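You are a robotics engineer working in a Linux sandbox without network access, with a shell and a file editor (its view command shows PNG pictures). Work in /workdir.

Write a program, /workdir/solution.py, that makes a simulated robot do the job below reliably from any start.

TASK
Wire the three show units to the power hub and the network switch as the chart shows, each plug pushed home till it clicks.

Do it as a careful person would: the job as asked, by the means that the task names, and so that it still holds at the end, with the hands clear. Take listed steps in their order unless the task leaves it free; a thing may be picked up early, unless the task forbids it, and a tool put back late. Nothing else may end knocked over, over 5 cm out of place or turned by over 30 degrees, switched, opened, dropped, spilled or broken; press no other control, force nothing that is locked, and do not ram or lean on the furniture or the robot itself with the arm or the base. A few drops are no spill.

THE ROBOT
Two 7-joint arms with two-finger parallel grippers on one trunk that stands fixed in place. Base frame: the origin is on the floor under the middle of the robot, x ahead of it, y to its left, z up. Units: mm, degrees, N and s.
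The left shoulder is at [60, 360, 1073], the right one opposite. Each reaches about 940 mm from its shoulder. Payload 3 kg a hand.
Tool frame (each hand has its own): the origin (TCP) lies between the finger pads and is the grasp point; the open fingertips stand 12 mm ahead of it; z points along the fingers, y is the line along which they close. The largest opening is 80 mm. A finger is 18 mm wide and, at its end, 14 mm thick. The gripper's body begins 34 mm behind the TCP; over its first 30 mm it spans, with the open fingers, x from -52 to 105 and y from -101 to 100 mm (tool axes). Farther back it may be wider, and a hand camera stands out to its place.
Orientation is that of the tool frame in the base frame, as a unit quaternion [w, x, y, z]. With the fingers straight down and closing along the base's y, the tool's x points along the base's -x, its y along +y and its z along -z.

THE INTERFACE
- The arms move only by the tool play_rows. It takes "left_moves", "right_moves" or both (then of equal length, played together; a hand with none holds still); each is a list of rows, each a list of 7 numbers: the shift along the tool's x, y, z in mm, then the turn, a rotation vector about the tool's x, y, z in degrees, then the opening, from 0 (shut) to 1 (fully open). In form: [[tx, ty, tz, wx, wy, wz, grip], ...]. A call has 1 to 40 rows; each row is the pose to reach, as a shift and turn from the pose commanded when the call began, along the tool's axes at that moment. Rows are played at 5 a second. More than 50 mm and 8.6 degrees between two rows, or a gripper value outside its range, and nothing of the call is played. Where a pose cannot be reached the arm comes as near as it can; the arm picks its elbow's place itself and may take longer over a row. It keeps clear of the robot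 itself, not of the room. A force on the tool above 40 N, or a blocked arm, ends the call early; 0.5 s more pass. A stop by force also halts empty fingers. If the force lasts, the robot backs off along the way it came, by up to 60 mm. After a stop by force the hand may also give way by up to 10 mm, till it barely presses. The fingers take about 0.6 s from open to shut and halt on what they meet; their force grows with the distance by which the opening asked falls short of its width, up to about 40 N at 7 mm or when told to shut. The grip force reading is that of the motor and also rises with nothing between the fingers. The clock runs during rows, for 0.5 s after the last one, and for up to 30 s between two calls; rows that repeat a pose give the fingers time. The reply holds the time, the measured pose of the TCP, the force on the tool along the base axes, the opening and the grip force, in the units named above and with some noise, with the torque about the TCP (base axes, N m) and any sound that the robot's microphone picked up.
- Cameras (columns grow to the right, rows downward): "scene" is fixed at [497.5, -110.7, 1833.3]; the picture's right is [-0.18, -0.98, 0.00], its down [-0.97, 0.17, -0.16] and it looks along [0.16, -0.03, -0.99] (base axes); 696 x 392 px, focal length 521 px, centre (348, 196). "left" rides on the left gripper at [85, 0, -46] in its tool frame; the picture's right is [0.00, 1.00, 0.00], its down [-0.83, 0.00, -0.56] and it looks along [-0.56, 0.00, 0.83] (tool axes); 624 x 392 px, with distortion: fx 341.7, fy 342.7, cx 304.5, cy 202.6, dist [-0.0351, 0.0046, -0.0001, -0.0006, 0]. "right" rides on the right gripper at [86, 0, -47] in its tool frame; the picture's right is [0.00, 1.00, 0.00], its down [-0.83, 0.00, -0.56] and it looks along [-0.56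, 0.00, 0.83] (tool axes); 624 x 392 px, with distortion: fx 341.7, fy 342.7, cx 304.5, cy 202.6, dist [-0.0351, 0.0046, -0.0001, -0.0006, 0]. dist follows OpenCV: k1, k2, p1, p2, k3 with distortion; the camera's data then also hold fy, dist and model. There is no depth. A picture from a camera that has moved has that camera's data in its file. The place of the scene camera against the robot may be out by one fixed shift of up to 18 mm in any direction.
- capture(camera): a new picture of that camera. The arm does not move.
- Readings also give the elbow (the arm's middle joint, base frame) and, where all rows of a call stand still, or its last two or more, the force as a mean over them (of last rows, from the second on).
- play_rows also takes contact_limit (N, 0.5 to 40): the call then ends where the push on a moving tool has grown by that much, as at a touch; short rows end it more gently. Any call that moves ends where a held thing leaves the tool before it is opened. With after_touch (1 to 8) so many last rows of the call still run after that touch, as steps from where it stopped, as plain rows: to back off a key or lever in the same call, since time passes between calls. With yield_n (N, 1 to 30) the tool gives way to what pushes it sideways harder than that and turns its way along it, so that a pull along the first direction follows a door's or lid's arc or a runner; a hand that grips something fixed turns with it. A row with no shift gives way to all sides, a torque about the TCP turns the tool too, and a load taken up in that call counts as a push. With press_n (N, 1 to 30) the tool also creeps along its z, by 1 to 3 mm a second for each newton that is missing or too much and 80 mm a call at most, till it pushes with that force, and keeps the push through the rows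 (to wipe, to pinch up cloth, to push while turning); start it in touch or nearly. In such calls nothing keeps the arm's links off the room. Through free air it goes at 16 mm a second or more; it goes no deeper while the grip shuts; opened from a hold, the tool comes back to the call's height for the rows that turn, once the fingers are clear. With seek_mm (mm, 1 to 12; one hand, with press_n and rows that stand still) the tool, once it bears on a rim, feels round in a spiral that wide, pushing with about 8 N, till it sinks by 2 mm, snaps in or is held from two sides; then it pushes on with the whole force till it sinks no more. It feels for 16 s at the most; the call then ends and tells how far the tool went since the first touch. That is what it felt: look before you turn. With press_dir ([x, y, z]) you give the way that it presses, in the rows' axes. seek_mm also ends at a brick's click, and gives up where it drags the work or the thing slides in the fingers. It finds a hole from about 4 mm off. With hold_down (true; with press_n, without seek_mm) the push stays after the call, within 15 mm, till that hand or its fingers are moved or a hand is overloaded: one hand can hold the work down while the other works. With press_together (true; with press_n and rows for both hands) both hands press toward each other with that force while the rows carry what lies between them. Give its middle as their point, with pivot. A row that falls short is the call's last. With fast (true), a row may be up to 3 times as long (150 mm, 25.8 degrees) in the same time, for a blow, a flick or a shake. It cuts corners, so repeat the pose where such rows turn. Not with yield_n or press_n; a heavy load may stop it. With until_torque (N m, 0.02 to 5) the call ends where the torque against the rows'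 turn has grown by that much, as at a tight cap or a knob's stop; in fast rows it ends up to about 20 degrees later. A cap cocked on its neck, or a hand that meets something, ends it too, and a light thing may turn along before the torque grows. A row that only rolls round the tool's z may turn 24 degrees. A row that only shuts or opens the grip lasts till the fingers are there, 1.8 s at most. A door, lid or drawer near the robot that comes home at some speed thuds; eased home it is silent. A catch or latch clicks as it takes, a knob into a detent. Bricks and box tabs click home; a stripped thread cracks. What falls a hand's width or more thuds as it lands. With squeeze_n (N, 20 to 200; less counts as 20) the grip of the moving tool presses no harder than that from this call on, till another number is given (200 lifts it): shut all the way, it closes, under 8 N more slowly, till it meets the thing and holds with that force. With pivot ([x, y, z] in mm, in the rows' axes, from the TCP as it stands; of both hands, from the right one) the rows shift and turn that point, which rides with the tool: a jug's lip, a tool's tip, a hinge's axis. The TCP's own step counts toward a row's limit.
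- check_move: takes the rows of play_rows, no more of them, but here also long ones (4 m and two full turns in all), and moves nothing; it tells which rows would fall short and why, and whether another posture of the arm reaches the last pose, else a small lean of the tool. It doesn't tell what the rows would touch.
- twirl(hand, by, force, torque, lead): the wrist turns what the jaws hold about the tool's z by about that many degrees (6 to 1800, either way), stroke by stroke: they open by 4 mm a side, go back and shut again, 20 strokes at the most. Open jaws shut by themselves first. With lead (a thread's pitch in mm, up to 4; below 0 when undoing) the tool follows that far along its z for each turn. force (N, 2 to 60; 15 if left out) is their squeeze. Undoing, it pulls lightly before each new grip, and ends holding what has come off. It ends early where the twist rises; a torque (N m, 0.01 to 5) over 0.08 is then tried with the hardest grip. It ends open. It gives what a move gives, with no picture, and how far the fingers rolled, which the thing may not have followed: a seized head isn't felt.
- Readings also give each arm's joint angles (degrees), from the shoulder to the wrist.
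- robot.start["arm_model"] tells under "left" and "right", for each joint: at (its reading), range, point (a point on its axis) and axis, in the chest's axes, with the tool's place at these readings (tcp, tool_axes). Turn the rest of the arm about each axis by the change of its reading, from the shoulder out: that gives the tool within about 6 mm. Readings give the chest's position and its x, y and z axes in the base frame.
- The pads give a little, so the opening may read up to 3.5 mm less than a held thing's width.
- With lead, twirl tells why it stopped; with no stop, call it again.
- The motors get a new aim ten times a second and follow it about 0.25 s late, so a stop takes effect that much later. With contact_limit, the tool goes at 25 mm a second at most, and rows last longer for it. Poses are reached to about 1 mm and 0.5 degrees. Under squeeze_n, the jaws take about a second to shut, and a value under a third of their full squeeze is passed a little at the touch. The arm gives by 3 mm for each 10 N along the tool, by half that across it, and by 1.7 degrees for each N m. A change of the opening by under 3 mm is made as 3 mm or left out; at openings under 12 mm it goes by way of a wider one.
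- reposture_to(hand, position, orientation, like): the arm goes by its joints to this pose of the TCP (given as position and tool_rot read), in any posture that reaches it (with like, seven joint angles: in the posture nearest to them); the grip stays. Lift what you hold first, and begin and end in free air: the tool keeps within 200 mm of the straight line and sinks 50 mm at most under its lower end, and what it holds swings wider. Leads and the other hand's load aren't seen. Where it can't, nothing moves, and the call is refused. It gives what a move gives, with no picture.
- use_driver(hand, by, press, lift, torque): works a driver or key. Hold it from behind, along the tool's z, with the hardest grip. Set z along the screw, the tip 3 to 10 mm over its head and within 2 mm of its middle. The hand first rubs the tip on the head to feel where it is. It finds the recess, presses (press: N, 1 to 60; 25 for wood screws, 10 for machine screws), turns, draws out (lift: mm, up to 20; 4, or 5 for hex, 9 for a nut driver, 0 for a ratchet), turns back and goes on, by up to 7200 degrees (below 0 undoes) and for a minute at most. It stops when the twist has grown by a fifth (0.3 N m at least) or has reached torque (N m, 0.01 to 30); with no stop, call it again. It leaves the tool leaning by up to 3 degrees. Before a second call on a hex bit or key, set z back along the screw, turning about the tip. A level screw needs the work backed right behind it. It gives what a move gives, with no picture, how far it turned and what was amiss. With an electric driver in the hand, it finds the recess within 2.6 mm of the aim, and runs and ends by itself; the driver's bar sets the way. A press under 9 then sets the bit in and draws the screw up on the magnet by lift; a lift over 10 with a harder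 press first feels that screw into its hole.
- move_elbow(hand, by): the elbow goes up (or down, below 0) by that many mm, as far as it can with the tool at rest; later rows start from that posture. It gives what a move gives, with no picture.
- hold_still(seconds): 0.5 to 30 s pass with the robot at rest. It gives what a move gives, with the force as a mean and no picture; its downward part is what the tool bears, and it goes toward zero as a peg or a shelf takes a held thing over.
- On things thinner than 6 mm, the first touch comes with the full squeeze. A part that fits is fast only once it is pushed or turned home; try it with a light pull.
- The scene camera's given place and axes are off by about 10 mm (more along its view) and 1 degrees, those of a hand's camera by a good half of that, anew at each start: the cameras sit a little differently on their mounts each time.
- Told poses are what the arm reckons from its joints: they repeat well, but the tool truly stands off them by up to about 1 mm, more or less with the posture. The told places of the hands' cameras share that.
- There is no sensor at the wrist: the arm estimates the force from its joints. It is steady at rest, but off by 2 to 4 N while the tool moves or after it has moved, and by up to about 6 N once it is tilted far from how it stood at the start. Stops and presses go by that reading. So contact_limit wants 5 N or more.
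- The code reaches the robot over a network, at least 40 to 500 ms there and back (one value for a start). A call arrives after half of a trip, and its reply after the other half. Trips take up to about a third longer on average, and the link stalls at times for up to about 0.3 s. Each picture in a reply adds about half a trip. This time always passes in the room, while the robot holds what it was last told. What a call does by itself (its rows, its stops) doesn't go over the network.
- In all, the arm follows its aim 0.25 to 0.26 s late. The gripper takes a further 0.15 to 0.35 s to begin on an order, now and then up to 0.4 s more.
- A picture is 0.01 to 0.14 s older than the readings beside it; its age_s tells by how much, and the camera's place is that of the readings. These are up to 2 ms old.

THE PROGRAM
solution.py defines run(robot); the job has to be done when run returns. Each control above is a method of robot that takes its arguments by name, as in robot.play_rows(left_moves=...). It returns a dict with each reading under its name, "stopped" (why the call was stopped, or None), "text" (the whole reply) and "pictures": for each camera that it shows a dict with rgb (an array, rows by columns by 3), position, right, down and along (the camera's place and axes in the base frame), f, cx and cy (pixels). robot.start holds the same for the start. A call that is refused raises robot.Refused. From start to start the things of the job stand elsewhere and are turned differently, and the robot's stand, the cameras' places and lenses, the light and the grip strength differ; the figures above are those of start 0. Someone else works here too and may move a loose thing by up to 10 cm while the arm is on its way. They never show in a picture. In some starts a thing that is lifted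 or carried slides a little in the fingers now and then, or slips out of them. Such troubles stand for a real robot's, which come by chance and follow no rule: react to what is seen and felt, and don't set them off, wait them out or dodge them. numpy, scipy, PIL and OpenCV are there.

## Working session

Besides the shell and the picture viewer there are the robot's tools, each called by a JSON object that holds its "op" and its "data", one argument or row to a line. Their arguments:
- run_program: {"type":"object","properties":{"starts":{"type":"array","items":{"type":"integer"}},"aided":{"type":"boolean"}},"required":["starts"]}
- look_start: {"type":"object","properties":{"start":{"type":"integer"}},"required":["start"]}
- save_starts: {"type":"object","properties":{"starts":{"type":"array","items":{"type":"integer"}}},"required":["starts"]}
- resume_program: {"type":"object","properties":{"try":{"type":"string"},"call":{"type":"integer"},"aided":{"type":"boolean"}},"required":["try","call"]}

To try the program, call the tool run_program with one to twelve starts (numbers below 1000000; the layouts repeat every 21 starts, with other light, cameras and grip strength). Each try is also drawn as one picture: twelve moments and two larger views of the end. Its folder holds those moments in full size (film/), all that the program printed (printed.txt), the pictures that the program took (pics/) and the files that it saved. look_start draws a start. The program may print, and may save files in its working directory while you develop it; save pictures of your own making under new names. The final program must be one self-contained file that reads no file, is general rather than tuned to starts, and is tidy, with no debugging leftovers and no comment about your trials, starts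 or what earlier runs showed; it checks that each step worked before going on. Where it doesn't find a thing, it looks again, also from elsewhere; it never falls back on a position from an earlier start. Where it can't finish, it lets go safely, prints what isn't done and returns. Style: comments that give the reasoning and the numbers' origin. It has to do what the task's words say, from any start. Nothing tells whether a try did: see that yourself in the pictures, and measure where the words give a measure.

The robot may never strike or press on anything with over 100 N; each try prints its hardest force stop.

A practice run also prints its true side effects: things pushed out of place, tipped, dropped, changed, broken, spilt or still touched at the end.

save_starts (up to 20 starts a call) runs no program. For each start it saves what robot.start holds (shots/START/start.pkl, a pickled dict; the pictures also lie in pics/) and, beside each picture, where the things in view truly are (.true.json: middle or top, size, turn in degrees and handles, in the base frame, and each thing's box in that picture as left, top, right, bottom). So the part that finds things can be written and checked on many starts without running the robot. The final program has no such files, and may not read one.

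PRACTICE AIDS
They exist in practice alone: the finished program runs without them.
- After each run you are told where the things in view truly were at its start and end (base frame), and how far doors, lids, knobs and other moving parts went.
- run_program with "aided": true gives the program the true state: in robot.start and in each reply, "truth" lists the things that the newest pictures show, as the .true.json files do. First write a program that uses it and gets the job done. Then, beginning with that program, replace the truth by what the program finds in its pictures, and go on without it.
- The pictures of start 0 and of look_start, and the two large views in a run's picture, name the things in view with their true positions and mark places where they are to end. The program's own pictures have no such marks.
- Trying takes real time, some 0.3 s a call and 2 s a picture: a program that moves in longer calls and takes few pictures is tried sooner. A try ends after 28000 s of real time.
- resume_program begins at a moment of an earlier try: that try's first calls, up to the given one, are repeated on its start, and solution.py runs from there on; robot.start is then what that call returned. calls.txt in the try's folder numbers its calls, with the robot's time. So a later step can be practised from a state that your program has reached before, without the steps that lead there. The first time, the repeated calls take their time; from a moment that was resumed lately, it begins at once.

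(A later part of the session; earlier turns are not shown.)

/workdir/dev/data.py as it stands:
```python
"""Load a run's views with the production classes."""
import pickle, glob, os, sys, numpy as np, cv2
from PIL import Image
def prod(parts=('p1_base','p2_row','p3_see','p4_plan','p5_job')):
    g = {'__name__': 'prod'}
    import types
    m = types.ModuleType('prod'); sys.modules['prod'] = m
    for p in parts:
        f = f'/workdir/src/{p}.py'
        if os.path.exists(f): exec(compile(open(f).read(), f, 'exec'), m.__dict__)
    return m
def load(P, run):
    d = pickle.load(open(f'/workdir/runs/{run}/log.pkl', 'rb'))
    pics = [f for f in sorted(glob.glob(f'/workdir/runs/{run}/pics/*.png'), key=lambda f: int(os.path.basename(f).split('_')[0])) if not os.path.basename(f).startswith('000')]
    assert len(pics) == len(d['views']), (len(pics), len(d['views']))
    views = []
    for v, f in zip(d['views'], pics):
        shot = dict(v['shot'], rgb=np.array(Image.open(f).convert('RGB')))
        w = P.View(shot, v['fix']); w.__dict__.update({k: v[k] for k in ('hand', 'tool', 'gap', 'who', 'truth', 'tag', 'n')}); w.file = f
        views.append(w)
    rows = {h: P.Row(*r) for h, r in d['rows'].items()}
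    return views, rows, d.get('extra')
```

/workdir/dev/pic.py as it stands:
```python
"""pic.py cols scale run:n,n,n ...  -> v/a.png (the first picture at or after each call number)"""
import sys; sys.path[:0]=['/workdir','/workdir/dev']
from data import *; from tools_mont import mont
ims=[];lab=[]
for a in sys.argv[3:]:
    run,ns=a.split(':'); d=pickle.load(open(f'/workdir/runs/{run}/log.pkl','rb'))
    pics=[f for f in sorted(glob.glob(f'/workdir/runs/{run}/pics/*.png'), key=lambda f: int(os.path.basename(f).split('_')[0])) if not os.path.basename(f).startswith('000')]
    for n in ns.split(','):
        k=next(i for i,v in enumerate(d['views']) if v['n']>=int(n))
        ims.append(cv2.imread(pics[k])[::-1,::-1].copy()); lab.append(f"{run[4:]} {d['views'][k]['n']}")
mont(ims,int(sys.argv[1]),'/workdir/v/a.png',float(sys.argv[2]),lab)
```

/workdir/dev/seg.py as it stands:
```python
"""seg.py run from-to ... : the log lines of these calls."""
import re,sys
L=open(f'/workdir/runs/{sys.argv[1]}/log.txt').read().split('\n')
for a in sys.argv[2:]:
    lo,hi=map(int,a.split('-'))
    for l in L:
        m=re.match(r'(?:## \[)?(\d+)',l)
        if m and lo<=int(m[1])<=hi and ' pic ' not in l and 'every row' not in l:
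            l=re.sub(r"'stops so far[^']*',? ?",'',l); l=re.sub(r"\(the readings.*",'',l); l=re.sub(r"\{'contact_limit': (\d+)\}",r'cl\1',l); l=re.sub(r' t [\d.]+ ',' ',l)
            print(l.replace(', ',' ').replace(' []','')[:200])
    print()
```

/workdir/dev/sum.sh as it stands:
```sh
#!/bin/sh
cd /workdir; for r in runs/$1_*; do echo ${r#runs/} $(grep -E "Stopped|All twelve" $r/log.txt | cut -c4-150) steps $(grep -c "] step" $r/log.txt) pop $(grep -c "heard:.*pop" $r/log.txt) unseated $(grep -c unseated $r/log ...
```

```bash
cd /workdir && python3 dev/steps.py 015_start106 | cut -c1-150 | sed -n 8,22p; python3 dev/pic.py 2 1 015_start106:279,015_start106:281,016_start115:470,016_start115:472
```

```text
 185 R yellow[646 -250 745] h-84 m0.44 -> switch 1 | z748.9 t2.0 r22 m0.64 | p6 r0 w14.0 q2.9 D c1.7 gap13.3 SNAP
 208 R black[557 -277 745] h-97 m0.81 -> miner power | z744.9 t-0.0 r0 m0.67 | p4 r0 w10.2 q3.8 D c0.2 gap8.9 touch:push_home SNAP
 232 L black[631 323 745] h81 m0.71 -> hub 5 V | z744.4 t0.6 r0 m0.83 | p11 r-0 w10.2 q3.6 D c0.0 gap8.9 SNAP
 255 R green[667 -39 745] h103 m0.38 -> node network | z746.9 t-3.4 r4 m0.70 | p-8 r4 w4.4 q1.0 move c13.4 gap3.3 lay_down POP:lay_down
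[298 t=644] unseated hub 5 V
[298 t=644] unseated miner power
 310 R green[662 -39 745] h97 m0.72 -> node network | z746.2 t1.4 r-2 m0.72 | p11 r0 w14.0 q-0.6 D c2.2 gap13.3 nosnap SNAP
 341 R green[648 -353 745] h-87 m0.70 -> switch 2 | z745.2 t-0.2 r2 m0.79 | p10 r-0 w14.0 q3.2 D c0.2 gap13.3 SNAP
 371 L blue[735 94 745] h65 m0.31 -> miner network | z746.1 t-0.2 r91 m0.79 | p4 r-11 w11.5 q-2.7 move c16.7 gap10.0 turn_over
 400 R blue[661 156 745] h113 m0.64 -> miner network ASIDE | z752.9 t-5.6 r-29 m0.83 | p4 r-16 w14.0 q5.0 D c0.6 gap13.3 lay_down
 430 R blue[669 -166 745] h-115 m0.86 -> switch 3 | z746.6 t-1.6 r-9 m0.74 | p2 r4 w14.0 q1.9 D c4.0 gap12.9 SNAP
 460 R blue[696 -46 745] h70 m0.63 -> miner network | z746.0 t-1.7 r2 m0.71 | p2 r-14 w14.0 q-0.2 move c16.2 gap12.9 lay_down
 490 R blue[653 -87 745] h97 m0.84 -> miner network | z746.1 t-0.9 r-3 m0.83 | p3 r-8 w14.0 q2.3 D c2.7 gap12.9 LOST:pick
 517 R blue[657 -87 745] h93 m0.65 -> miner network | z748.6 t-3.4 r-16 m0.81 | p15 r-0 w0.0 q0.0 rake c0.2 rake
 546 R blue[658 -78 745] h90 m0.77 -> miner network | z746.6 t-0.7 r-5 m0.82 | p15 r-0 w0.0 q0.0 rake c0.2 rakeTraceback (most recent call last):
  File "/workdir/dev/pic.py", line 6, in <module>
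    run,ns=a.split(':'); d=pickle.load(open(f'/workdir/runs/{run}/log.pkl','rb'))
    ^^^^^^
ValueError: too many values to unpack (expected 2)
```

View /workdir/v/a.png

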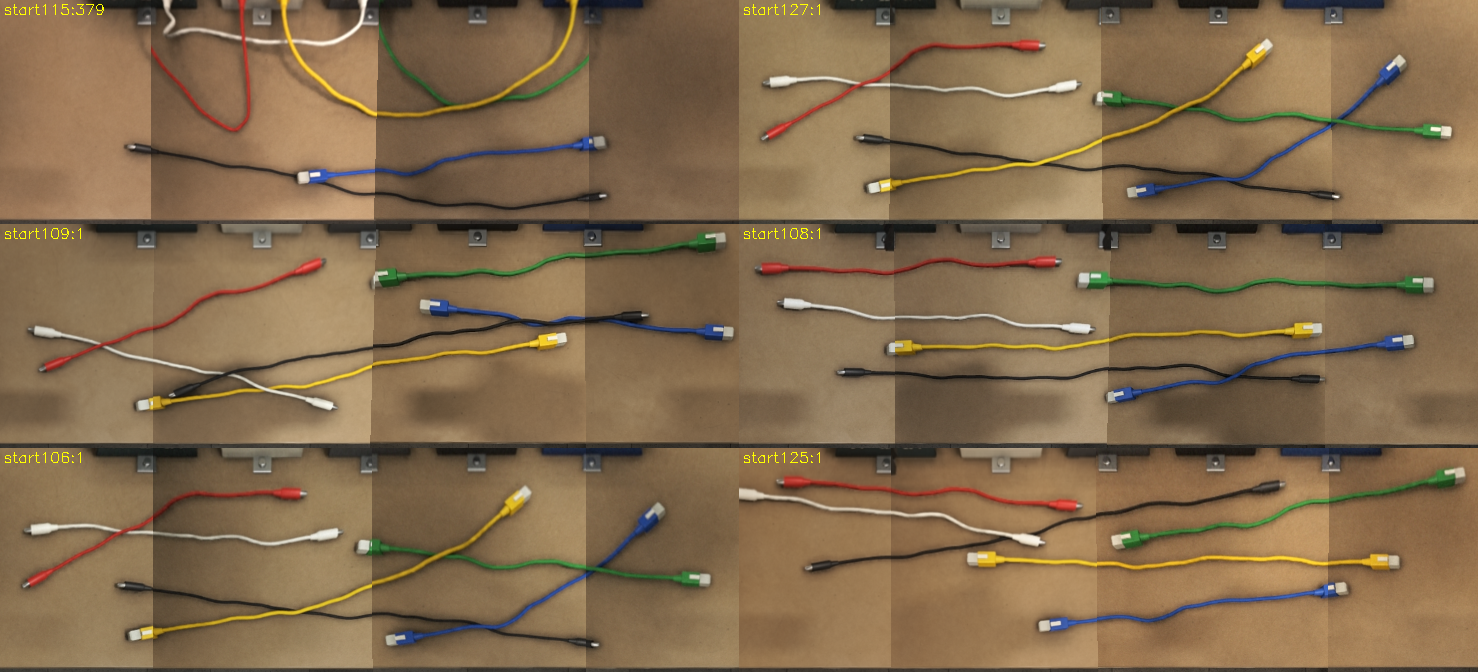

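```bash
cd /workdir && python3 dev/pic.py 2 1 015_start106:279,281 016_start115:470,472
```

```text
(no output)
```

View /workdir/v/a.png

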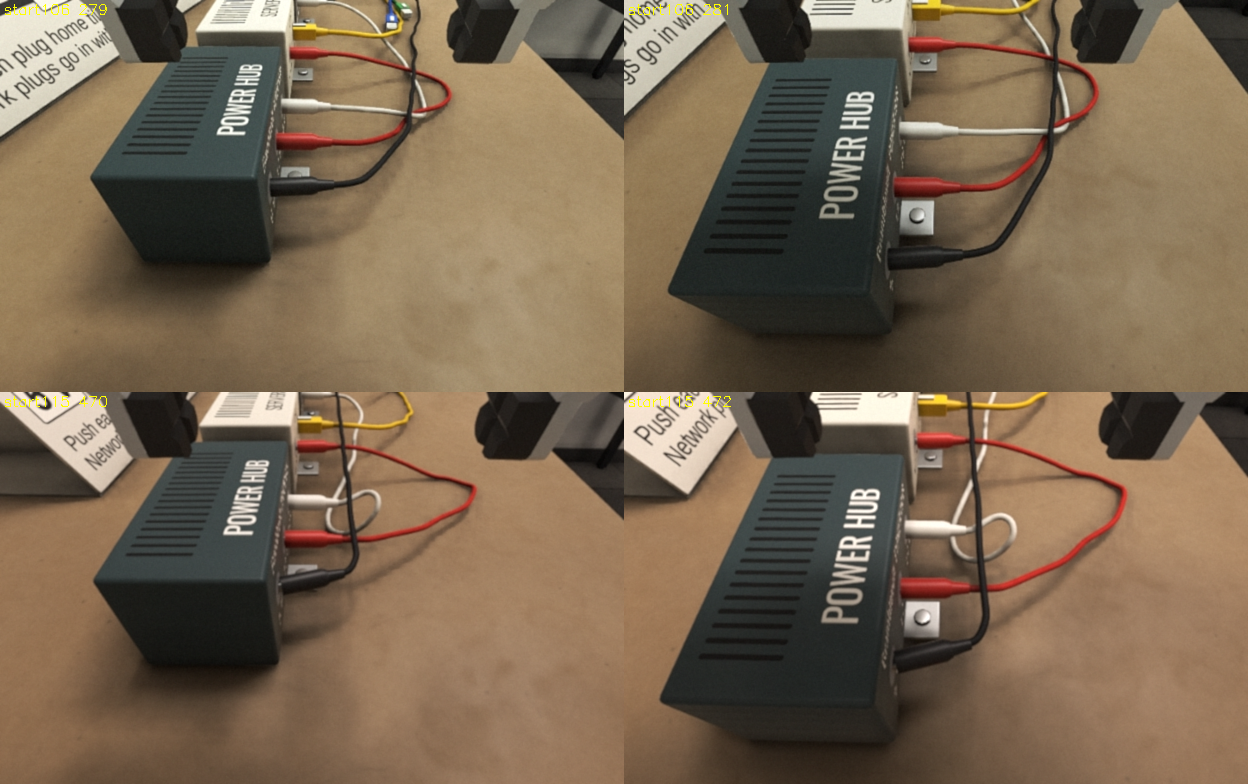

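{"op": "run_program", "data": {
  "starts": [148,150,151,157,147,153,156,162,167,149,152,154]
}}

```text
start 148: the program ran to its end; ended at 910 s after 427 calls; force stops 0; side effects: none; picture: runs/017_start148/film.png
truly, at the start (base frame, mm): red power lead middle [716.0, 273.0, 744.0]; red power plug middle [639.0, 432.0, 745.0], turned 29.0 degrees; red power plug middle [750.0, 103.0, 745.0], turned 178.0 degrees; blue network lead middle [616.0, -217.0, 744.0]; blue network plug middle [714.0, -365.0, 746.0], turned -137.0 degrees; blue network plug middle [562.0, -48.0, 747.0], turned 9.0 degrees; white power lead middle [698.0, 242.0, 743.0]; white power plug middle [697.0, 57.0, 745.0], turned -171.0 degrees; white power plug middle [703.0, 427.0, 745.0], turned 6.0 degrees; yellow network lead middle [626.0, 41.0, 745.0]; yellow network plug middle [569.0, 290.0, 746.0], turned 11.0 degrees; yellow network plug middle [735.0, -189.0, 747.0], turned -139.0 degrees; black power lead middle [593.0, 14.0, 742.0]; black power plug middle [629.0, 307.0, 745.0], turned -7.0 degrees; black power plug middle [556.0, -279.0, 745.0], turned 173.0 degrees; green network lead middle [657.0, -213.0, 744.0]
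truly, at the end (base frame, mm): red power lead middle [704.0, 202.0, 763.0]; red power plug middle [788.0, 290.0, 774.0], turned -90.0 degrees; red power plug middle [788.0, 164.0, 774.0], turned -90.0 degrees; blue network lead middle [702.0, -244.0, 758.0]; blue network plug middle [790.0, -330.0, 775.0], turned -90.0 degrees; blue network plug middle [790.0, -164.0, 775.0], turned -90.0 degrees; white power lead middle [710.0, 144.0, 758.0]; white power plug middle [788.0, 24.0, 774.0], turned -90.0 degrees; white power plug middle [788.0, 250.0, 774.0], turned -90.0 degrees; yellow network lead middle [695.0, -67.0, 756.0]; yellow network plug middle [790.0, 116.0, 775.0], turned -90.0 degrees; yellow network plug middle [790.0, -250.0, 775.0], turned -90.0 degrees; black power lead middle [689.0, 107.0, 753.0]; black power plug middle [788.0, 330.0, 774.0], turned -90.0 degrees; black power plug middle [788.0, -116.0, 774.0], turned -90.0 degrees; green network lead middle [704.0, -156.0, 757.0]

start 150: the program ran to its end; ended at 893 s after 406 calls; force stops 0; side effects: none; picture: runs/017_start150/film.png
truly, at the start (base frame, mm): red power lead middle [755.0, 310.0, 743.0]; red power plug middle [751.0, 488.0, 745.0], turned 1.0 degrees; red power plug middle [759.0, 133.0, 745.0], turned -179.0 degrees; blue network lead middle [625.0, -146.0, 744.0]; blue network plug middle [655.0, -323.0, 746.0], turned -174.0 degrees; blue network plug middle [588.0, 29.0, 746.0], turned 11.0 degrees; white power lead middle [689.0, 274.0, 743.0]; white power plug middle [673.0, 89.0, 745.0], turned 175.0 degrees; white power plug middle [705.0, 459.0, 745.0], turned -5.0 degrees; yellow network lead middle [659.0, 57.0, 743.0]; yellow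 network plug middle [648.0, 314.0, 746.0], turned 3.0 degrees; yellow network plug middle [671.0, -200.0, 746.0], turned -177.0 degrees; black power lead middle [616.0, 87.0, 742.0]; black power plug middle [617.0, 382.0, 745.0], turned -1.0 degrees; black power plug middle [608.0, -208.0, 745.0], turned 178.0 degrees; green network lead middle [732.0, -141.0, 743.0]
truly, at the end (base frame, mm): red power lead middle [697.0, 281.0, 757.0]; red power plug middle [788.0, 340.0, 774.0], turned -90.0 degrees; red power plug middle [788.0, 214.0, 774.0], turned -90.0 degrees; blue network lead middle [701.0, -193.0, 763.0]; blue network plug middle [790.0, -280.0, 775.0], turned -90.0 degrees; blue network plug middle [790.0, -114.0, 775.0], turned -90.0 degrees; white power lead middle [707.0, 190.0, 761.0]; white power plug middle [788.0, 74.0, 774.0], turned -90.0 degrees; white power plug middle [788.0, 300.0, 774.0], turned -90.0 degrees; yellow network lead middle [695.0, -16.0, 757.0]; yellow network plug middle [790.0, 166.0, 775.0], turned -90.0 degrees; yellow network plug middle [789.0, -200.0, 775.0], turned -91.0 degrees; black power lead middle [687.0, 159.0, 756.0]; black power plug middle [788.0, 380.0, 774.0], turned -90.0 degrees; black power plug middle [788.0, -66.0, 774.0], turned -90.0 degrees; green network lead middle [704.0, -106.0, 757.0]

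start 151: the program ran to its end; ended at 1199 s after 579 calls; force stops 0; side effects: none; picture: runs/017_start151/film.png
truly, at the start (base frame, mm): red power lead middle [693.0, 144.0, 744.0]; red power plug middle [627.0, 310.0, 746.0], turned 22.0 degrees; red power plug middle [753.0, -23.0, 745.0], turned -159.0 degrees; blue network lead middle [682.0, -369.0, 743.0]; blue network plug middle [666.0, -548.0, 746.0], turned 176.0 degrees; blue network plug middle [697.0, -191.0, 746.0], turned -5.0 degrees; white power lead middle [624.0, 142.0, 744.0]; white power plug middle [576.0, -37.0, 746.0], turned 166.0 degrees; white power plug middle [668.0, 323.0, 745.0], turned -10.0 degrees; yellow network lead middle [616.0, -75.0, 743.0]; yellow network plug middle [576.0, 180.0, 746.0], turned 8.0 degrees; yellow network plug middle [654.0, -329.0, 746.0], turned -171.0 degrees; black power lead middle [654.0, -149.0, 744.0]; black power plug middle [593.0, 140.0, 745.0], turned 22.0 degrees; black power plug middle [686.0, -443.0, 746.0], turned -176.0 degrees; green network lead middle [758.0, -332.0, 743.0]
truly, at the end (base frame, mm): red power lead middle [698.0, 139.0, 758.0]; red power plug middle [788.0, 190.0, 774.0], turned -90.0 degrees; red power plug middle [788.0, 64.0, 774.0], turned -84.0 degrees; blue network lead middle [721.0, -315.0, 764.0]; blue network plug middle [790.0, -430.0, 775.0], turned -90.0 degrees; blue network plug middle [790.0, -264.0, 775.0], turned -90.0 degrees; white power lead middle [709.0, 37.0, 763.0]; white power plug middle [788.0, -76.0, 774.0], turned -91.0 degrees; white power plug middle [788.0, 150.0, 774.0], turned -90.0 degrees; yellow network lead middle [695.0, -169.0, 755.0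]; yellow network plug middle [789.0, 16.0, 775.0], turned -90.0 degrees; yellow network plug middle [789.0, -350.0, 775.0], turned -90.0 degrees; black power lead middle [710.0, -20.0, 763.0]; black power plug middle [788.0, 229.0, 774.0], turned -87.0 degrees; black power plug middle [788.0, -216.0, 774.0], turned -90.0 degrees; green network lead middle [704.0, -255.0, 756.0]

start 157: the program ran to its end; ended at 1037 s after 473 calls; force stops 1, the hardest at 40 N; side effects: none; picture: runs/017_start157/film.png
truly, at the start (base frame, mm): red power lead middle [748.0, 203.0, 743.0]; red power plug middle [740.0, 380.0, 745.0], turned 2.0 degrees; red power plug middle [755.0, 25.0, 745.0], turned -178.0 degrees; blue network lead middle [600.0, -157.0, 743.0]; blue network plug middle [621.0, -335.0, 746.0], turned -173.0 degrees; blue network plug middle [580.0, 21.0, 750.0], turned 7.0 degrees; white power lead middle [706.0, 198.0, 743.0]; white power plug middle [712.0, 12.0, 745.0], turned -178.0 degrees; white power plug middle [700.0, 384.0, 745.0], turned 2.0 degrees; yellow network lead middle [661.0, -9.0, 743.0]; yellow network plug middle [664.0, 249.0, 746.0], turned -1.0 degrees; yellow network plug middle [658.0, -266.0, 746.0], turned 179.0 degrees; black power lead middle [568.0, -47.0, 742.0]; black power plug middle [616.0, 245.0, 745.0], turned -6.0 degrees; black power plug middle [553.0, -339.0, 745.0], turned -172.0 degrees; green network lead middle [725.0, -265.0, 743.0]
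truly, at the end (base frame, mm): red power lead middle [698.0, 184.0, 756.0]; red power plug middle [788.0, 240.0, 774.0], turned -90.0 degrees; red power plug middle [788.0, 114.0, 774.0], turned -89.0 degrees; blue network lead middle [701.0, -293.0, 763.0]; blue network plug middle [790.0, -380.0, 775.0], turned -90.0 degrees; blue network plug middle [790.0, -214.0, 775.0], turned -90.0 degrees; white power lead middle [705.0, 96.0, 762.0]; white power plug middle [787.0, -25.0, 774.0], turned -93.0 degrees; white power plug middle [784.0, 199.0, 775.0], turned -87.0 degrees; yellow network lead middle [695.0, -116.0, 756.0]; yellow network plug middle [790.0, 66.0, 775.0], turned -90.0 degrees; yellow network plug middle [790.0, -300.0, 775.0], turned -90.0 degrees; black power lead middle [687.0, 57.0, 756.0]; black power plug middle [788.0, 280.0, 774.0], turned -90.0 degrees; black power plug middle [788.0, -166.0, 774.0], turned -90.0 degrees; green network lead middle [705.0, -206.0, 757.0]

start 147: the program ran to its end; ended at 1031 s after 484 calls; force stops 1, the hardest at 40 N; side effects: none; picture: runs/017_start147/film.png
truly, at the start (base frame, mm): red power lead middle [715.0, 140.0, 744.0]; red power plug middle [664.0, 310.0, 745.0], turned 12.0 degrees; red power plug middle [756.0, -32.0, 745.0], turned -173.0 degrees; blue network lead middle [642.0, -355.0, 744.0]; blue network plug middle [688.0, -528.0, 746.0], turned -168.0 degrees; blue network plug middle [582.0, -186.0, 747.0], turned 23.0 degrees; white power lead middle [713.0, 102.0, 744.0]; white power plug middle [652.0, -73.0, 746.0], turned 162.0 degrees; white power plug middle [764.0, 281.0, 745.0], turned -10.0 degrees; yellow network lead middle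 [731.0, -223.0, 744.0]; yellow network plug middle [662.0, 24.0, 746.0], turned 17.0 degrees; yellow network plug middle [767.0, -475.0, 746.0], turned -178.0 degrees; black power lead middle [626.0, -93.0, 742.0]; black power plug middle [634.0, 201.0, 745.0], turned -2.0 degrees; black power plug middle [609.0, -386.0, 745.0], turned 179.0 degrees; green network lead middle [736.0, -307.0, 743.0]
truly, at the end (base frame, mm): red power lead middle [696.0, 128.0, 757.0]; red power plug middle [788.0, 190.0, 773.0], turned -90.0 degrees; red power plug middle [788.0, 64.0, 774.0], turned -90.0 degrees; blue network lead middle [701.0, -344.0, 762.0]; blue network plug middle [790.0, -430.0, 775.0], turned -90.0 degrees; blue network plug middle [790.0, -264.0, 775.0], turned -90.0 degrees; white power lead middle [711.0, 36.0, 757.0]; white power plug middle [788.0, -76.0, 774.0], turned -90.0 degrees; white power plug middle [788.0, 150.0, 774.0], turned -90.0 degrees; yellow network lead middle [695.0, -167.0, 756.0]; yellow network plug middle [790.0, 16.0, 775.0], turned -90.0 degrees; yellow network plug middle [790.0, -350.0, 775.0], turned -90.0 degrees; black power lead middle [687.0, 7.0, 756.0]; black power plug middle [788.0, 230.0, 774.0], turned -90.0 degrees; black power plug middle [788.0, -216.0, 774.0], turned -90.0 degrees; green network lead middle [704.0, -255.0, 757.0]

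start 153: the program ran to its end; ended at 1246 s after 545 calls; force stops 2, the hardest at 40 N; side effects: none; picture: runs/017_start153/film.png
truly, at the start (base frame, mm): red power lead middle [741.0, 295.0, 743.0]; red power plug middle [726.0, 472.0, 745.0], turned 5.0 degrees; red power plug middle [756.0, 118.0, 745.0], turned -175.0 degrees; blue network lead middle [616.0, -182.0, 744.0]; blue network plug middle [663.0, -355.0, 746.0], turned -166.0 degrees; blue network plug middle [579.0, -7.0, 747.0], turned 7.0 degrees; white power lead middle [662.0, 252.0, 743.0]; white power plug middle [655.0, 67.0, 745.0], turned 173.0 degrees; white power plug middle [646.0, 437.0, 745.0], turned 8.0 degrees; yellow network lead middle [734.0, -4.0, 745.0]; yellow network plug middle [696.0, 251.0, 747.0], turned 98.0 degrees; yellow network plug middle [775.0, -259.0, 747.0], turned 118.0 degrees; black power lead middle [599.0, 51.0, 742.0]; black power plug middle [591.0, 346.0, 745.0], turned 4.0 degrees; black power plug middle [571.0, -240.0, 745.0], turned 171.0 degrees; green network lead middle [760.0, -203.0, 744.0]
truly, at the end (base frame, mm): red power lead middle [697.0, 272.0, 757.0]; red power plug middle [788.0, 340.0, 774.0], turned -90.0 degrees; red power plug middle [788.0, 214.0, 774.0], turned -90.0 degrees; blue network lead middle [702.0, -193.0, 759.0]; blue network plug middle [790.0, -280.0, 775.0], turned -90.0 degrees; blue network plug middle [790.0, -114.0, 775.0], turned -90.0 degrees; white power lead middle [733.0, 176.0, 771.0]; white power plug middle [788.0, 74.0, 774.0], turned 89.0 degrees; white power plug middle [788.0, 300.0, 774.0], turned -89.0 degrees; yellow network lead middle [705.0, -23.0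, 755.0]; yellow network plug middle [789.0, 166.0, 775.0], turned -90.0 degrees; yellow network plug middle [789.0, -200.0, 775.0], turned -90.0 degrees; black power lead middle [688.0, 157.0, 755.0]; black power plug middle [788.0, 380.0, 774.0], turned -90.0 degrees; black power plug middle [788.0, -66.0, 774.0], turned -90.0 degrees; green network lead middle [704.0, -107.0, 758.0]

start 156: the program ran to its end; ended at 1018 s after 453 calls; force stops 0; side effects: none; picture: runs/017_start156/film.png
truly, at the start (base frame, mm): red power lead middle [763.0, 249.0, 743.0]; red power plug middle [767.0, 427.0, 745.0], turned -1.0 degrees; red power plug middle [758.0, 71.0, 745.0], turned 179.0 degrees; blue network lead middle [739.0, -229.0, 770.0]; blue network plug middle [661.0, -385.0, 747.0], turned 159.0 degrees; blue network plug middle [837.0, -88.0, 810.0], turned -39.0 degrees; white power lead middle [642.0, 177.0, 743.0]; white power plug middle [648.0, -7.0, 745.0], turned -167.0 degrees; white power plug middle [667.0, 361.0, 745.0], turned -11.0 degrees; yellow network lead middle [704.0, 43.0, 743.0]; yellow network plug middle [746.0, 297.0, 746.0], turned -9.0 degrees; yellow network plug middle [662.0, -211.0, 746.0], turned 170.0 degrees; black power lead middle [634.0, -107.0, 743.0]; black power plug middle [607.0, 184.0, 745.0], turned 23.0 degrees; black power plug middle [631.0, -402.0, 745.0], turned -177.0 degrees; green network lead middle [620.0, -125.0, 745.0]
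truly, at the end (base frame, mm): red power lead middle [697.0, 232.0, 756.0]; red power plug middle [788.0, 290.0, 774.0], turned -90.0 degrees; red power plug middle [788.0, 164.0, 774.0], turned -90.0 degrees; blue network lead middle [702.0, -244.0, 758.0]; blue network plug middle [789.0, -330.0, 775.0], turned -90.0 degrees; blue network plug middle [789.0, -164.0, 775.0], turned -90.0 degrees; white power lead middle [709.0, 133.0, 761.0]; white power plug middle [788.0, 24.0, 774.0], turned 90.0 degrees; white power plug middle [788.0, 250.0, 774.0], turned 90.0 degrees; yellow network lead middle [696.0, -66.0, 756.0]; yellow network plug middle [789.0, 116.0, 775.0], turned -89.0 degrees; yellow network plug middle [790.0, -250.0, 775.0], turned -90.0 degrees; black power lead middle [694.0, 110.0, 756.0]; black power plug middle [788.0, 330.0, 774.0], turned -90.0 degrees; black power plug middle [788.0, -116.0, 774.0], turned -90.0 degrees; green network lead middle [702.0, -155.0, 762.0]

start 162: the program ran to its end; ended at 723 s after 373 calls; force stops 1, the hardest at 40 N; side effects: none; picture: runs/017_start162/film.png
truly, at the start (base frame, mm): red power lead middle [746.0, 302.0, 743.0]; red power plug middle [746.0, 480.0, 745.0], turned 0.0 degrees; red power plug middle [746.0, 124.0, 745.0], turned 180.0 degrees; blue network lead middle [580.0, -136.0, 743.0]; blue network plug middle [594.0, -315.0, 746.0], turned -175.0 degrees; blue network plug middle [567.0, 43.0, 746.0], turned 4.0 degrees; white power lead middle [703.0, 209.0, 743.0]; white power plug middle [673.0, 25.0, 745.0], turned 169.0 degrees; white power plug middle [725.0, 393.0, 745.0], turned -6.0 degrees; yellow network lead middle [659.0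, -11.0, 743.0]; yellow network plug middle [666.0, 247.0, 746.0], turned -2.0 degrees; yellow network plug middle [651.0, -268.0, 746.0], turned 178.0 degrees; black power lead middle [594.0, 80.0, 742.0]; black power plug middle [593.0, 376.0, 745.0], turned 0.0 degrees; black power plug middle [595.0, -215.0, 745.0], turned -178.0 degrees; green network lead middle [681.0, -216.0, 743.0]
truly, at the end (base frame, mm): red power lead middle [709.0, 203.0, 760.0]; red power plug middle [788.0, 290.0, 774.0], turned -90.0 degrees; red power plug middle [788.0, 164.0, 774.0], turned -90.0 degrees; blue network lead middle [701.0, -244.0, 762.0]; blue network plug middle [790.0, -330.0, 775.0], turned -90.0 degrees; blue network plug middle [790.0, -164.0, 775.0], turned -90.0 degrees; white power lead middle [709.0, 139.0, 757.0]; white power plug middle [788.0, 24.0, 774.0], turned -90.0 degrees; white power plug middle [788.0, 250.0, 774.0], turned -90.0 degrees; yellow network lead middle [695.0, -67.0, 755.0]; yellow network plug middle [790.0, 116.0, 775.0], turned -90.0 degrees; yellow network plug middle [790.0, -250.0, 775.0], turned -90.0 degrees; black power lead middle [688.0, 108.0, 754.0]; black power plug middle [788.0, 330.0, 774.0], turned -90.0 degrees; black power plug middle [788.0, -116.0, 774.0], turned -90.0 degrees; green network lead middle [704.0, -156.0, 757.0]

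start 167: the program ran to its end; ended at 893 s after 451 calls; force stops 1, the hardest at 48 N; side effects: none; picture: runs/017_start167/film.png
truly, at the start (base frame, mm): red power lead middle [753.0, 133.0, 743.0]; red power plug middle [765.0, 310.0, 745.0], turned -1.0 degrees; red power plug middle [735.0, -44.0, 745.0], turned 175.0 degrees; blue network lead middle [602.0, -211.0, 743.0]; blue network plug middle [623.0, -389.0, 746.0], turned -173.0 degrees; blue network plug middle [581.0, -32.0, 746.0], turned 7.0 degrees; white power lead middle [724.0, 186.0, 743.0]; white power plug middle [690.0, 3.0, 745.0], turned 168.0 degrees; white power plug middle [748.0, 370.0, 745.0], turned -6.0 degrees; yellow network lead middle [662.0, -198.0, 743.0]; yellow network plug middle [664.0, 59.0, 746.0], turned -1.0 degrees; yellow network plug middle [660.0, -456.0, 746.0], turned 179.0 degrees; black power lead middle [706.0, -17.0, 742.0]; black power plug middle [656.0, 274.0, 745.0], turned 10.0 degrees; black power plug middle [756.0, -309.0, 745.0], turned -170.0 degrees; green network lead middle [728.0, -336.0, 743.0]
truly, at the end (base frame, mm): red power lead middle [704.0, 101.0, 762.0]; red power plug middle [788.0, 190.0, 774.0], turned -90.0 degrees; red power plug middle [788.0, 64.0, 774.0], turned -89.0 degrees; blue network lead middle [701.0, -344.0, 762.0]; blue network plug middle [790.0, -430.0, 775.0], turned -90.0 degrees; blue network plug middle [789.0, -264.0, 775.0], turned -90.0 degrees; white power lead middle [710.0, 45.0, 758.0]; white power plug middle [788.0, -76.0, 774.0], turned -91.0 degrees; white power plug middle [788.0, 150.0, 774.0], turned -89.0 degrees; yellow network lead middle [694.0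, -167.0, 756.0]; yellow network plug middle [789.0, 16.0, 775.0], turned -90.0 degrees; yellow network plug middle [790.0, -350.0, 775.0], turned -90.0 degrees; black power lead middle [705.0, 2.0, 751.0]; black power plug middle [788.0, 230.0, 774.0], turned -90.0 degrees; black power plug middle [788.0, -216.0, 774.0], turned -90.0 degrees; green network lead middle [704.0, -256.0, 757.0]

start 149: the program ran to its end; ended at 900 s after 401 calls; force stops 0; side effects: none; picture: runs/017_start149/film.png
truly, at the start (base frame, mm): red power lead middle [745.0, 241.0, 743.0]; red power plug middle [731.0, 418.0, 745.0], turned 5.0 degrees; red power plug middle [759.0, 64.0, 745.0], turned -175.0 degrees; blue network lead middle [719.0, -237.0, 745.0]; blue network plug middle [694.0, -414.0, 746.0], turned -180.0 degrees; blue network plug middle [784.0, -72.0, 747.0], turned -28.0 degrees; white power lead middle [683.0, 218.0, 743.0]; white power plug middle [672.0, 33.0, 745.0], turned 178.0 degrees; white power plug middle [687.0, 404.0, 745.0], turned 0.0 degrees; yellow network lead middle [630.0, -37.0, 744.0]; yellow network plug middle [665.0, 218.0, 746.0], turned -6.0 degrees; yellow network plug middle [587.0, -291.0, 747.0], turned 172.0 degrees; black power lead middle [594.0, -64.0, 742.0]; black power plug middle [553.0, 229.0, 745.0], turned 8.0 degrees; black power plug middle [638.0, -355.0, 745.0], turned -177.0 degrees; green network lead middle [743.0, -172.0, 743.0]
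truly, at the end (base frame, mm): red power lead middle [701.0, 244.0, 757.0]; red power plug middle [788.0, 290.0, 774.0], turned -90.0 degrees; red power plug middle [788.0, 164.0, 774.0], turned -88.0 degrees; blue network lead middle [702.0, -243.0, 758.0]; blue network plug middle [789.0, -329.0, 775.0], turned -91.0 degrees; blue network plug middle [790.0, -164.0, 775.0], turned -90.0 degrees; white power lead middle [708.0, 139.0, 757.0]; white power plug middle [788.0, 24.0, 774.0], turned -90.0 degrees; white power plug middle [788.0, 250.0, 774.0], turned -89.0 degrees; yellow network lead middle [694.0, -68.0, 757.0]; yellow network plug middle [789.0, 116.0, 775.0], turned -90.0 degrees; yellow network plug middle [789.0, -250.0, 775.0], turned -90.0 degrees; black power lead middle [688.0, 110.0, 756.0]; black power plug middle [788.0, 330.0, 774.0], turned -90.0 degrees; black power plug middle [788.0, -116.0, 774.0], turned -90.0 degrees; green network lead middle [705.0, -156.0, 757.0]

start 152: the program ran to its end; ended at 1275 s after 546 calls; force stops 0; side effects: none; picture: runs/017_start152/film.png
truly, at the start (base frame, mm): red power lead middle [706.0, 279.0, 743.0]; red power plug middle [730.0, 456.0, 745.0], turned -8.0 degrees; red power plug middle [682.0, 103.0, 745.0], turned 172.0 degrees; blue network lead middle [678.0, -263.0, 743.0]; blue network plug middle [635.0, -436.0, 746.0], turned 161.0 degrees; blue network plug middle [700.0, -85.0, 746.0], turned -3.0 degrees; white power lead middle [589.0, 156.0, 744.0]; white power plug middle [607.0, -28.0, 746.0], turned -173.0 degrees; white power plug middle [573.0, 341.0, 745.0], turned 4.0 degrees; yellow network lead middle [658.0, 31.0, 743.0];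 yellow network plug middle [671.0, 288.0, 746.0], turned -3.0 degrees; yellow network plug middle [645.0, -227.0, 746.0], turned 177.0 degrees; black power lead middle [593.0, -21.0, 742.0]; black power plug middle [628.0, 273.0, 745.0], turned -5.0 degrees; black power plug middle [560.0, -315.0, 745.0], turned 174.0 degrees; green network lead middle [760.0, -163.0, 743.0]
truly, at the end (base frame, mm): red power lead middle [697.0, 232.0, 758.0]; red power plug middle [788.0, 164.0, 774.0], turned -90.0 degrees; blue network lead middle [701.0, -244.0, 763.0]; blue network plug middle [790.0, -330.0, 775.0], turned -90.0 degrees; blue network plug middle [789.0, -164.0, 775.0], turned -90.0 degrees; white power lead middle [707.0, 139.0, 763.0]; yellow network lead middle [695.0, -66.0, 756.0]; yellow network plug middle [790.0, 116.0, 775.0], turned -90.0 degrees; yellow network plug middle [789.0, -250.0, 775.0], turned -91.0 degrees; black power lead middle [688.0, 106.0, 756.0]; black power plug middle [788.0, 330.0, 774.0], turned -89.0 degrees; black power plug middle [788.0, -116.0, 774.0], turned -89.0 degrees; green network lead middle [705.0, -156.0, 757.0]; green network plug middle [790.0, -24.0, 775.0], turned -90.0 degrees; green network plug middle [790.0, -290.0, 775.0], turned -90.0 degrees

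start 154: the program ran to its end; ended at 1056 s after 520 calls; force stops 0; side effects: none; picture: runs/017_start154/film.png
truly, at the start (base frame, mm): red power lead middle [758.0, 311.0, 743.0]; red power plug middle [760.0, 489.0, 745.0], turned 0.0 degrees; red power plug middle [757.0, 133.0, 745.0], turned 180.0 degrees; blue network lead middle [681.0, -180.0, 743.0]; blue network plug middle [682.0, -359.0, 746.0], turned -180.0 degrees; blue network plug middle [681.0, 0.0, 746.0], turned 0.0 degrees; white power lead middle [676.0, 281.0, 743.0]; white power plug middle [690.0, 96.0, 745.0], turned -176.0 degrees; white power plug middle [662.0, 466.0, 745.0], turned 4.0 degrees; yellow network lead middle [658.0, -3.0, 743.0]; yellow network plug middle [653.0, 254.0, 746.0], turned 5.0 degrees; yellow network plug middle [647.0, -260.0, 746.0], turned 177.0 degrees; black power lead middle [625.0, 153.0, 742.0]; black power plug middle [623.0, 449.0, 745.0], turned 1.0 degrees; black power plug middle [628.0, -143.0, 745.0], turned -179.0 degrees; green network lead middle [790.0, -253.0, 745.0]
truly, at the end (base frame, mm): red power lead middle [700.0, 275.0, 757.0]; red power plug middle [788.0, 340.0, 774.0], turned -90.0 degrees; red power plug middle [788.0, 214.0, 774.0], turned -90.0 degrees; blue network lead middle [702.0, -194.0, 758.0]; blue network plug middle [789.0, -114.0, 775.0], turned -90.0 degrees; white power lead middle [708.0, 197.0, 759.0]; white power plug middle [788.0, 74.0, 773.0], turned -90.0 degrees; white power plug middle [786.0, 300.0, 774.0], turned -91.0 degrees; yellow network lead middle [695.0, -17.0, 756.0]; yellow network plug middle [790.0, 166.0, 775.0], turned -90.0 degrees; yellow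 network plug middle [790.0, -200.0, 775.0], turned -90.0 degrees; black power lead middle [687.0, 160.0, 756.0]; black power plug middle [788.0, 380.0, 774.0], turned -90.0 degrees; black power plug middle [788.0, -66.0, 774.0], turned -90.0 degrees; green network lead middle [704.0, -106.0, 757.0]; green network plug middle [789.0, 26.0, 775.0], turned -90.0 degrees
```

```bash
cd /workdir && cp -r src src_017; dev/sum.sh 017; python3 dev/steps.py 017_start157 017_start154 | cut -c1-170; grep -h inspected runs/017_start157/log.txt runs/017_start154/log.txt
```

```text
017_start147 [477 t=1019] All twelve plugs clicked and were seen home. steps 17 pop 0 unseated 0 thud 0 lost 0
017_start148 [420 t=899] All twelve plugs clicked and were seen home. steps 15 pop 0 unseated 0 thud 0 lost 0
017_start149 [394 t=888] All twelve plugs clicked and were seen home. steps 14 pop 0 unseated 0 thud 0 lost 0
017_start150 [399 t=882] All twelve plugs clicked and were seen home. steps 14 pop 0 unseated 0 thud 0 lost 0
017_start151 [572 t=1186] All twelve plugs clicked and were seen home. steps 19 pop 0 unseated 0 thud 0 lost 0
017_start152 [539 t=1261] All twelve plugs clicked and were seen home. steps 18 pop 0 unseated 0 thud 0 lost 0
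017_start153 [538 t=1232] All twelve plugs clicked and were seen home. steps 21 pop 0 unseated 0 thud 0 lost 0
017_start154 [513 t=1047] All twelve plugs clicked and were seen home. steps 17 pop 1 unseated 1 thud 0 lost 0
017_start156 [446 t=1006] All twelve plugs clicked and were seen home. steps 15 pop 0 unseated 0 thud 0 lost 0
017_start157 [466 t=1025] All twelve plugs clicked and were seen home. steps 17 pop 0 unseated 0 thud 0 lost 0
017_start162 [366 t=713] All twelve plugs clicked and were seen home. steps 13 pop 0 unseated 0 thud 0 lost 0
017_start167 [444 t=884] All twelve plugs clicked and were seen home. steps 16 pop 0 unseated 0 thud 0 lost 0
== 017_start157
  43 L white[711 15 745] h-88 m0.84 -> node power | z746.1 t-0.4 r0 m0.67 | p4 r11 w10.2 q2.3 move c11.8 gap8.7 lay_down
  66 L white[621 -1 745] h-110 m0.87 -> node power | z745.5 t-0.9 r0 m0.70 | p21 r0 w10.2 q3.0 D c0.8 gap8.7 SNAP
  90 L white[684 277 745] h81 m0.84 -> hub 19 V | z745.9 t-0.7 r0 m0.72 | p9 r0 w10.2 q5.0 move c10.3 gap9.0 lay_down FORCE:let_go
 114 L white[639 214 745] h75 m0.69 -> hub 19 V | z746.4 t1.7 r0 m0.68 | p6 r-0 w10.2 q1.3 D c1.7 gap8.7 SNAP
 138 R yellow[658 -274 745] h-91 m0.61 -> switch 1 ASIDE | z746.7 t-1.2 r-0 m0.71 | p9 r0 w14.0 q4.6 D c0.0 gap13.0 lay_down
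 161 L yellow[657 118 745] h90 m0.55 -> server network ASIDE | z745.2 t-2.0 r0 m0.71 | p2 r-4 w14.0 q2.4 D c0.9 gap13.0 lay_down
 184 L red[740 380 745] h92 m0.76 -> hub 12 V DRAG | z744.5 t-0.3 r0 m0.87 | p10 r-0 w10.2 q3.5 D c0.0 gap9.0 draw_out SNAP
 215 L red[694 122 745] h-16 m0.64 -> server power | z744.8 t0.3 r0 m0.70 | p10 r0 w10.2 q3.7 D c0.0 gap9.0 SNAP
 239 L green[728 -56 745] h88 m0.60 -> node network | z745.3 t-1.9 r4 m0.80 | p2 r-14 w14.0 q0.5 move c13.8 gap13.0 lay_down
 263 R green[681 -58 745] h100 m0.61 -> node network | z746.0 t-0.4 r3 m0.80 | p10 r0 w14.0 q3.8 D c0.0 gap13.0 SNAP
 286 R green[697 -401 745] h-73 m0.62 -> switch 2 | z746.1 t-0.4 r1 m0.80 | p4 r4 w14.0 q3.3 D c0.5 gap13.0 SNAP
 310 L yellow[629 121 745] h96 m0.60 -> server network | z745.1 t-2.1 r1 m0.66 | p8 r0 w14.0 q4.5 D c0.6 gap13.0 SNAP
 333 R yellow[658 -358 745] h-79 m0.61 -> switch 1 | z746.4 t-1.3 r-0 m0.74 | p9 r-0 w14.0 q4.3 D c0.0 gap13.0 SNAP
 356 R blue[581 26 745] h95 m0.86 -> miner network | z749.2 t0.9 r8 m0.87 | p11 r8 w14.0 q3.5 D c0.3 gap13.0 SNAP
 380 R blue[603 -451 745] h-87 m0.79 -> switch 3 | z746.1 t-0.6 r1 m0.85 | p9 r0 w14.0 q3.9 D c0.0 gap13.0 SNAP
 404 R black[553 -335 745] h-81 m0.83 -> miner power | z745.5 t0.1 r0 m0.70 | p10 r0 w10.2 q3.1 D c0.2 gap9.0 SNAP
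 428 L black[624 271 745] h81 m0.69 -> hub 5 V | z745.5 t1.6 r0 m0.81 | p12 r-0 w10.2 q4.1 D c0.0 gap9.0 SNAP
[466 t=1025] All twelve plugs clicked and were seen home.
[473 t=1036] END real 1094 cpu 93
== 017_start154
  43 R blue[680 -0 745] h89 m0.73 -> miner network ASIDE | z745.7 t0.1 r2 m0.84 | p4 r4 w14.0 q2.3 D c1.0 gap13.3 lay_down
  73 R green[814 -458 745] h-78 m0.60 -> switch 2 DRAG | z746.0 t-1.7 r2 m0.80 | p8 r-0 w14.0 q5.0 D c0.0 gap13.2 draw_out SNAP
 104 L green[678 -59 745] h20 m0.70 -> node network | z746.4 t-6.8 r1 m0.79 | p3 r4 w14.0 q3.5 D c0.2 gap13.2 SNAP
 134 L white[662 465 745] h94 m0.91 -> hub 19 V | z745.0 t-0.3 r0 m0.71 | p10 r-0 w10.2 q4.6 D c0.0 gap9.0 nosnap SNAP
 165 L white[698 41 745] h-66 m0.90 -> node power | z745.6 t-0.2 r0 m0.66 | p10 r4 w10.2 q3.9 D c0.2 gap8.8 SNAP
 195 R blue[591 -6 745] h114 m0.81 -> miner network | z746.1 t-4.0 r2 m0.84 | p6 r-0 w14.0 q5.0 D c0.0 gap13.2 SNAP
 219 R blue[684 -384 745] h-72 m0.78 -> switch 3 | z746.2 t-0.6 r2 m0.85 | p9 r0 w14.0 q5.0 D c0.0 gap13.2 SNAP
 243 L yellow[654 251 745] h93 m0.51 -> server network ASIDE | z744.9 t-1.6 r-1 m0.69 | p8 r0 w14.0 q4.8 D c0.0 gap13.2 lay_down
 266 L red[759 488 745] h88 m0.78 -> hub 12 V DRAG | z744.1 t-0.1 r0 m0.86 | p10 r-0 w10.2 q3.6 D c0.0 gap9.0 draw_out SNAP
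 291 L red[691 223 745] h-9 m0.47 -> server power | z745.0 t0.8 r0 m0.63 | p11 r-0 w10.2 q4.5 move c10.3 gap9.1 lay_down POP:lay_down touch:lay_down
[326 t=664] unseated node power
 332 L red[664 231 745] h-15 m0.56 -> server power ASIDE | z744.6 t-0.1 r0 m0.67 | p4 r-8 w10.2 q1.9 D c1.8 gap9.0 lay_down
 355 L white[599 256 745] h-66 m0.50 -> node power | z748.4 t-8.8 r0 m0.60 | p1 r-0 w10.2 q5.0 D c0.0 gap9.0 touch:push_home SNAP
 379 L red[651 408 745] h-64 m0.78 -> server power | z744.3 t0.1 r0 m0.86 | p10 r0 w10.2 q3.8 D c0.0 gap9.0 SNAP
 403 L yellow[574 285 745] h110 m0.61 -> server network | z744.8 t-0.8 r0 m0.63 | p9 r0 w14.0 q4.5 D c0.6 gap13.2 SNAP
 427 R yellow[652 -262 745] h-88 m0.55 -> switch 1 | z745.7 t-0.0 r-0 m0.71 | p10 r-0 w14.0 q4.6 D c0.0 gap13.2 SNAP
 450 L black[622 448 745] h92 m0.66 -> hub 5 V | z744.7 t1.3 r0 m0.81 | p11 r0 w10.2 q4.0 D c0.0 gap9.0 nosnap SNAP
 474 R black[625 -126 745] h-90 m0.64 -> miner power | z745.8 t1.3 r0 m0.66 | p11 r-0 w10.2 q4.4 D c0.0 gap9.0 SNAP
[513 t=1047] All twelve plugs clicked and were seen home.
[520 t=1056] END real 1314 cpu 109
## [466 t=1025] inspected {'hub 19 V': 3.8, 'hub 12 V': 0.2, 'hub 5 V': -0.6, 'server power': 0.1, 'server network': -0.9, 'node network': 0.5, 'node power': 0.6, 'miner network': 0.4, 'miner power': -0.3, 'switch 3': 0.8, 'switch 2': 0.6, 'switch 1': 0.4}
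## [326 t=664] inspected {'hub 12 V': -0.2, 'hub 19 V': 1.1, 'node network': -0.7, 'miner network': -0.9, 'switch 3': -0.8, 'switch 2': -1.1}
## [513 t=1047] inspected {'hub 12 V': -0.0, 'hub 5 V': -0.8, 'hub 19 V': 1.2, 'server network': -1.0, 'server power': 0.2, 'node network': -1.2, 'node power': -0.3, 'miner network': -0.7, 'miner power': -2.9, 'switch 3': -0.9, 'switch 2': -1.3, 'switch 1': -1.4}
```

```bash
cd /workdir && python3 dev/seg.py 017_start157 120-135 | cut -c1-220; python3 dev/seg.py 017_start157 443-452 | cut -c1-100; python3 dev/pic.py 2 1 017_start157:447,449 017_start154:494,496
```

```text
120 look_closely left  [654.1 267.2 831.2] F [-1.3 -0.4 0.1] gap 80.0
## [121 t=247] measured white[638.4 214.2 746.4] h76 t1.7 r0 m0.68
## [122 t=247] grasp left [636.4 206.3 756.8] h76 p6 r-0 w10.2 q1.3 DIRECT c1.7
123 touch_down left  [635.9 202.0 796.5] F [-1.2 0.2 0.1] gap 16.2
124 touch_down left  [635.1 204.1 779.0] F [-1.4 -0.1 0.2] gap 16.2
125 touch_down left cl8 [636.9 206.2 756.6] F [-0.4 0.3 4.1] gap 16.2
126 pick left  [636.8 206.5 756.3] F [-0.7 0.8 4.2] gap 8.7
127 pick left cl16 [630.6 180.3 823.4] F [0.4 0.1 -0.9] gap 8.7
128 push_home left cl14 [758.1 201.3 783.9] F [-0.1 0.3 -0.6] gap 8.7
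129 push_home left cl10 [769.3 201.2 784.0] F [-2.5 -0.9 -0.2] gap 8.7
130 press left {'seek_mm': 5 'press_n': 27} [781.0 200.2 784.6] F [-1.1 -0.3 -1.5] gap 8.7 ['the left tool went since the first touch: [11.5 -0.9 0.4]' 'heard: snap' 'stopped in row 5 (left hand): it 
131 let_go left  [781.0 200.3 784.6] F [-0.8 0.7 -1.2] gap 21.8
132 withdraw left  [780.7 200.4 849.7] F [0.2 -0.3 -0.7] gap 21.8
133 picture_table left+right  [595.1 91.1 946.6] F [-0.8 0.3 0.1] gap 79.5

443 press left {'seek_mm': 5 'press_n': 27} [785.0 280.1 782.7] F [-1.4 -1.1 -0.2] gap 9.0 ['the lef
444 let_go left  [785.0 280.1 782.7] F [-1.0 -0.9 0.0] gap 22.0
445 withdraw left  [780.8 280.3 848.8] F [-1.1 -0.4 0.2] gap 22.0
446 look_closely left  [775.6 310.9 874.2] F [0.1 -1.2 0.3] gap 79.8
448 look_closely left  [775.3 251.3 873.1] F [-0.8 0.2 0.1] gap 79.8
450 look_closely left  [774.5 160.1 874.1] F [-1.0 -0.1 -0.4] gap 79.8
452 look_closely left  [775.0 101.4 872.6] F [-0.7 -0.1 0.2] gap 79.8
```

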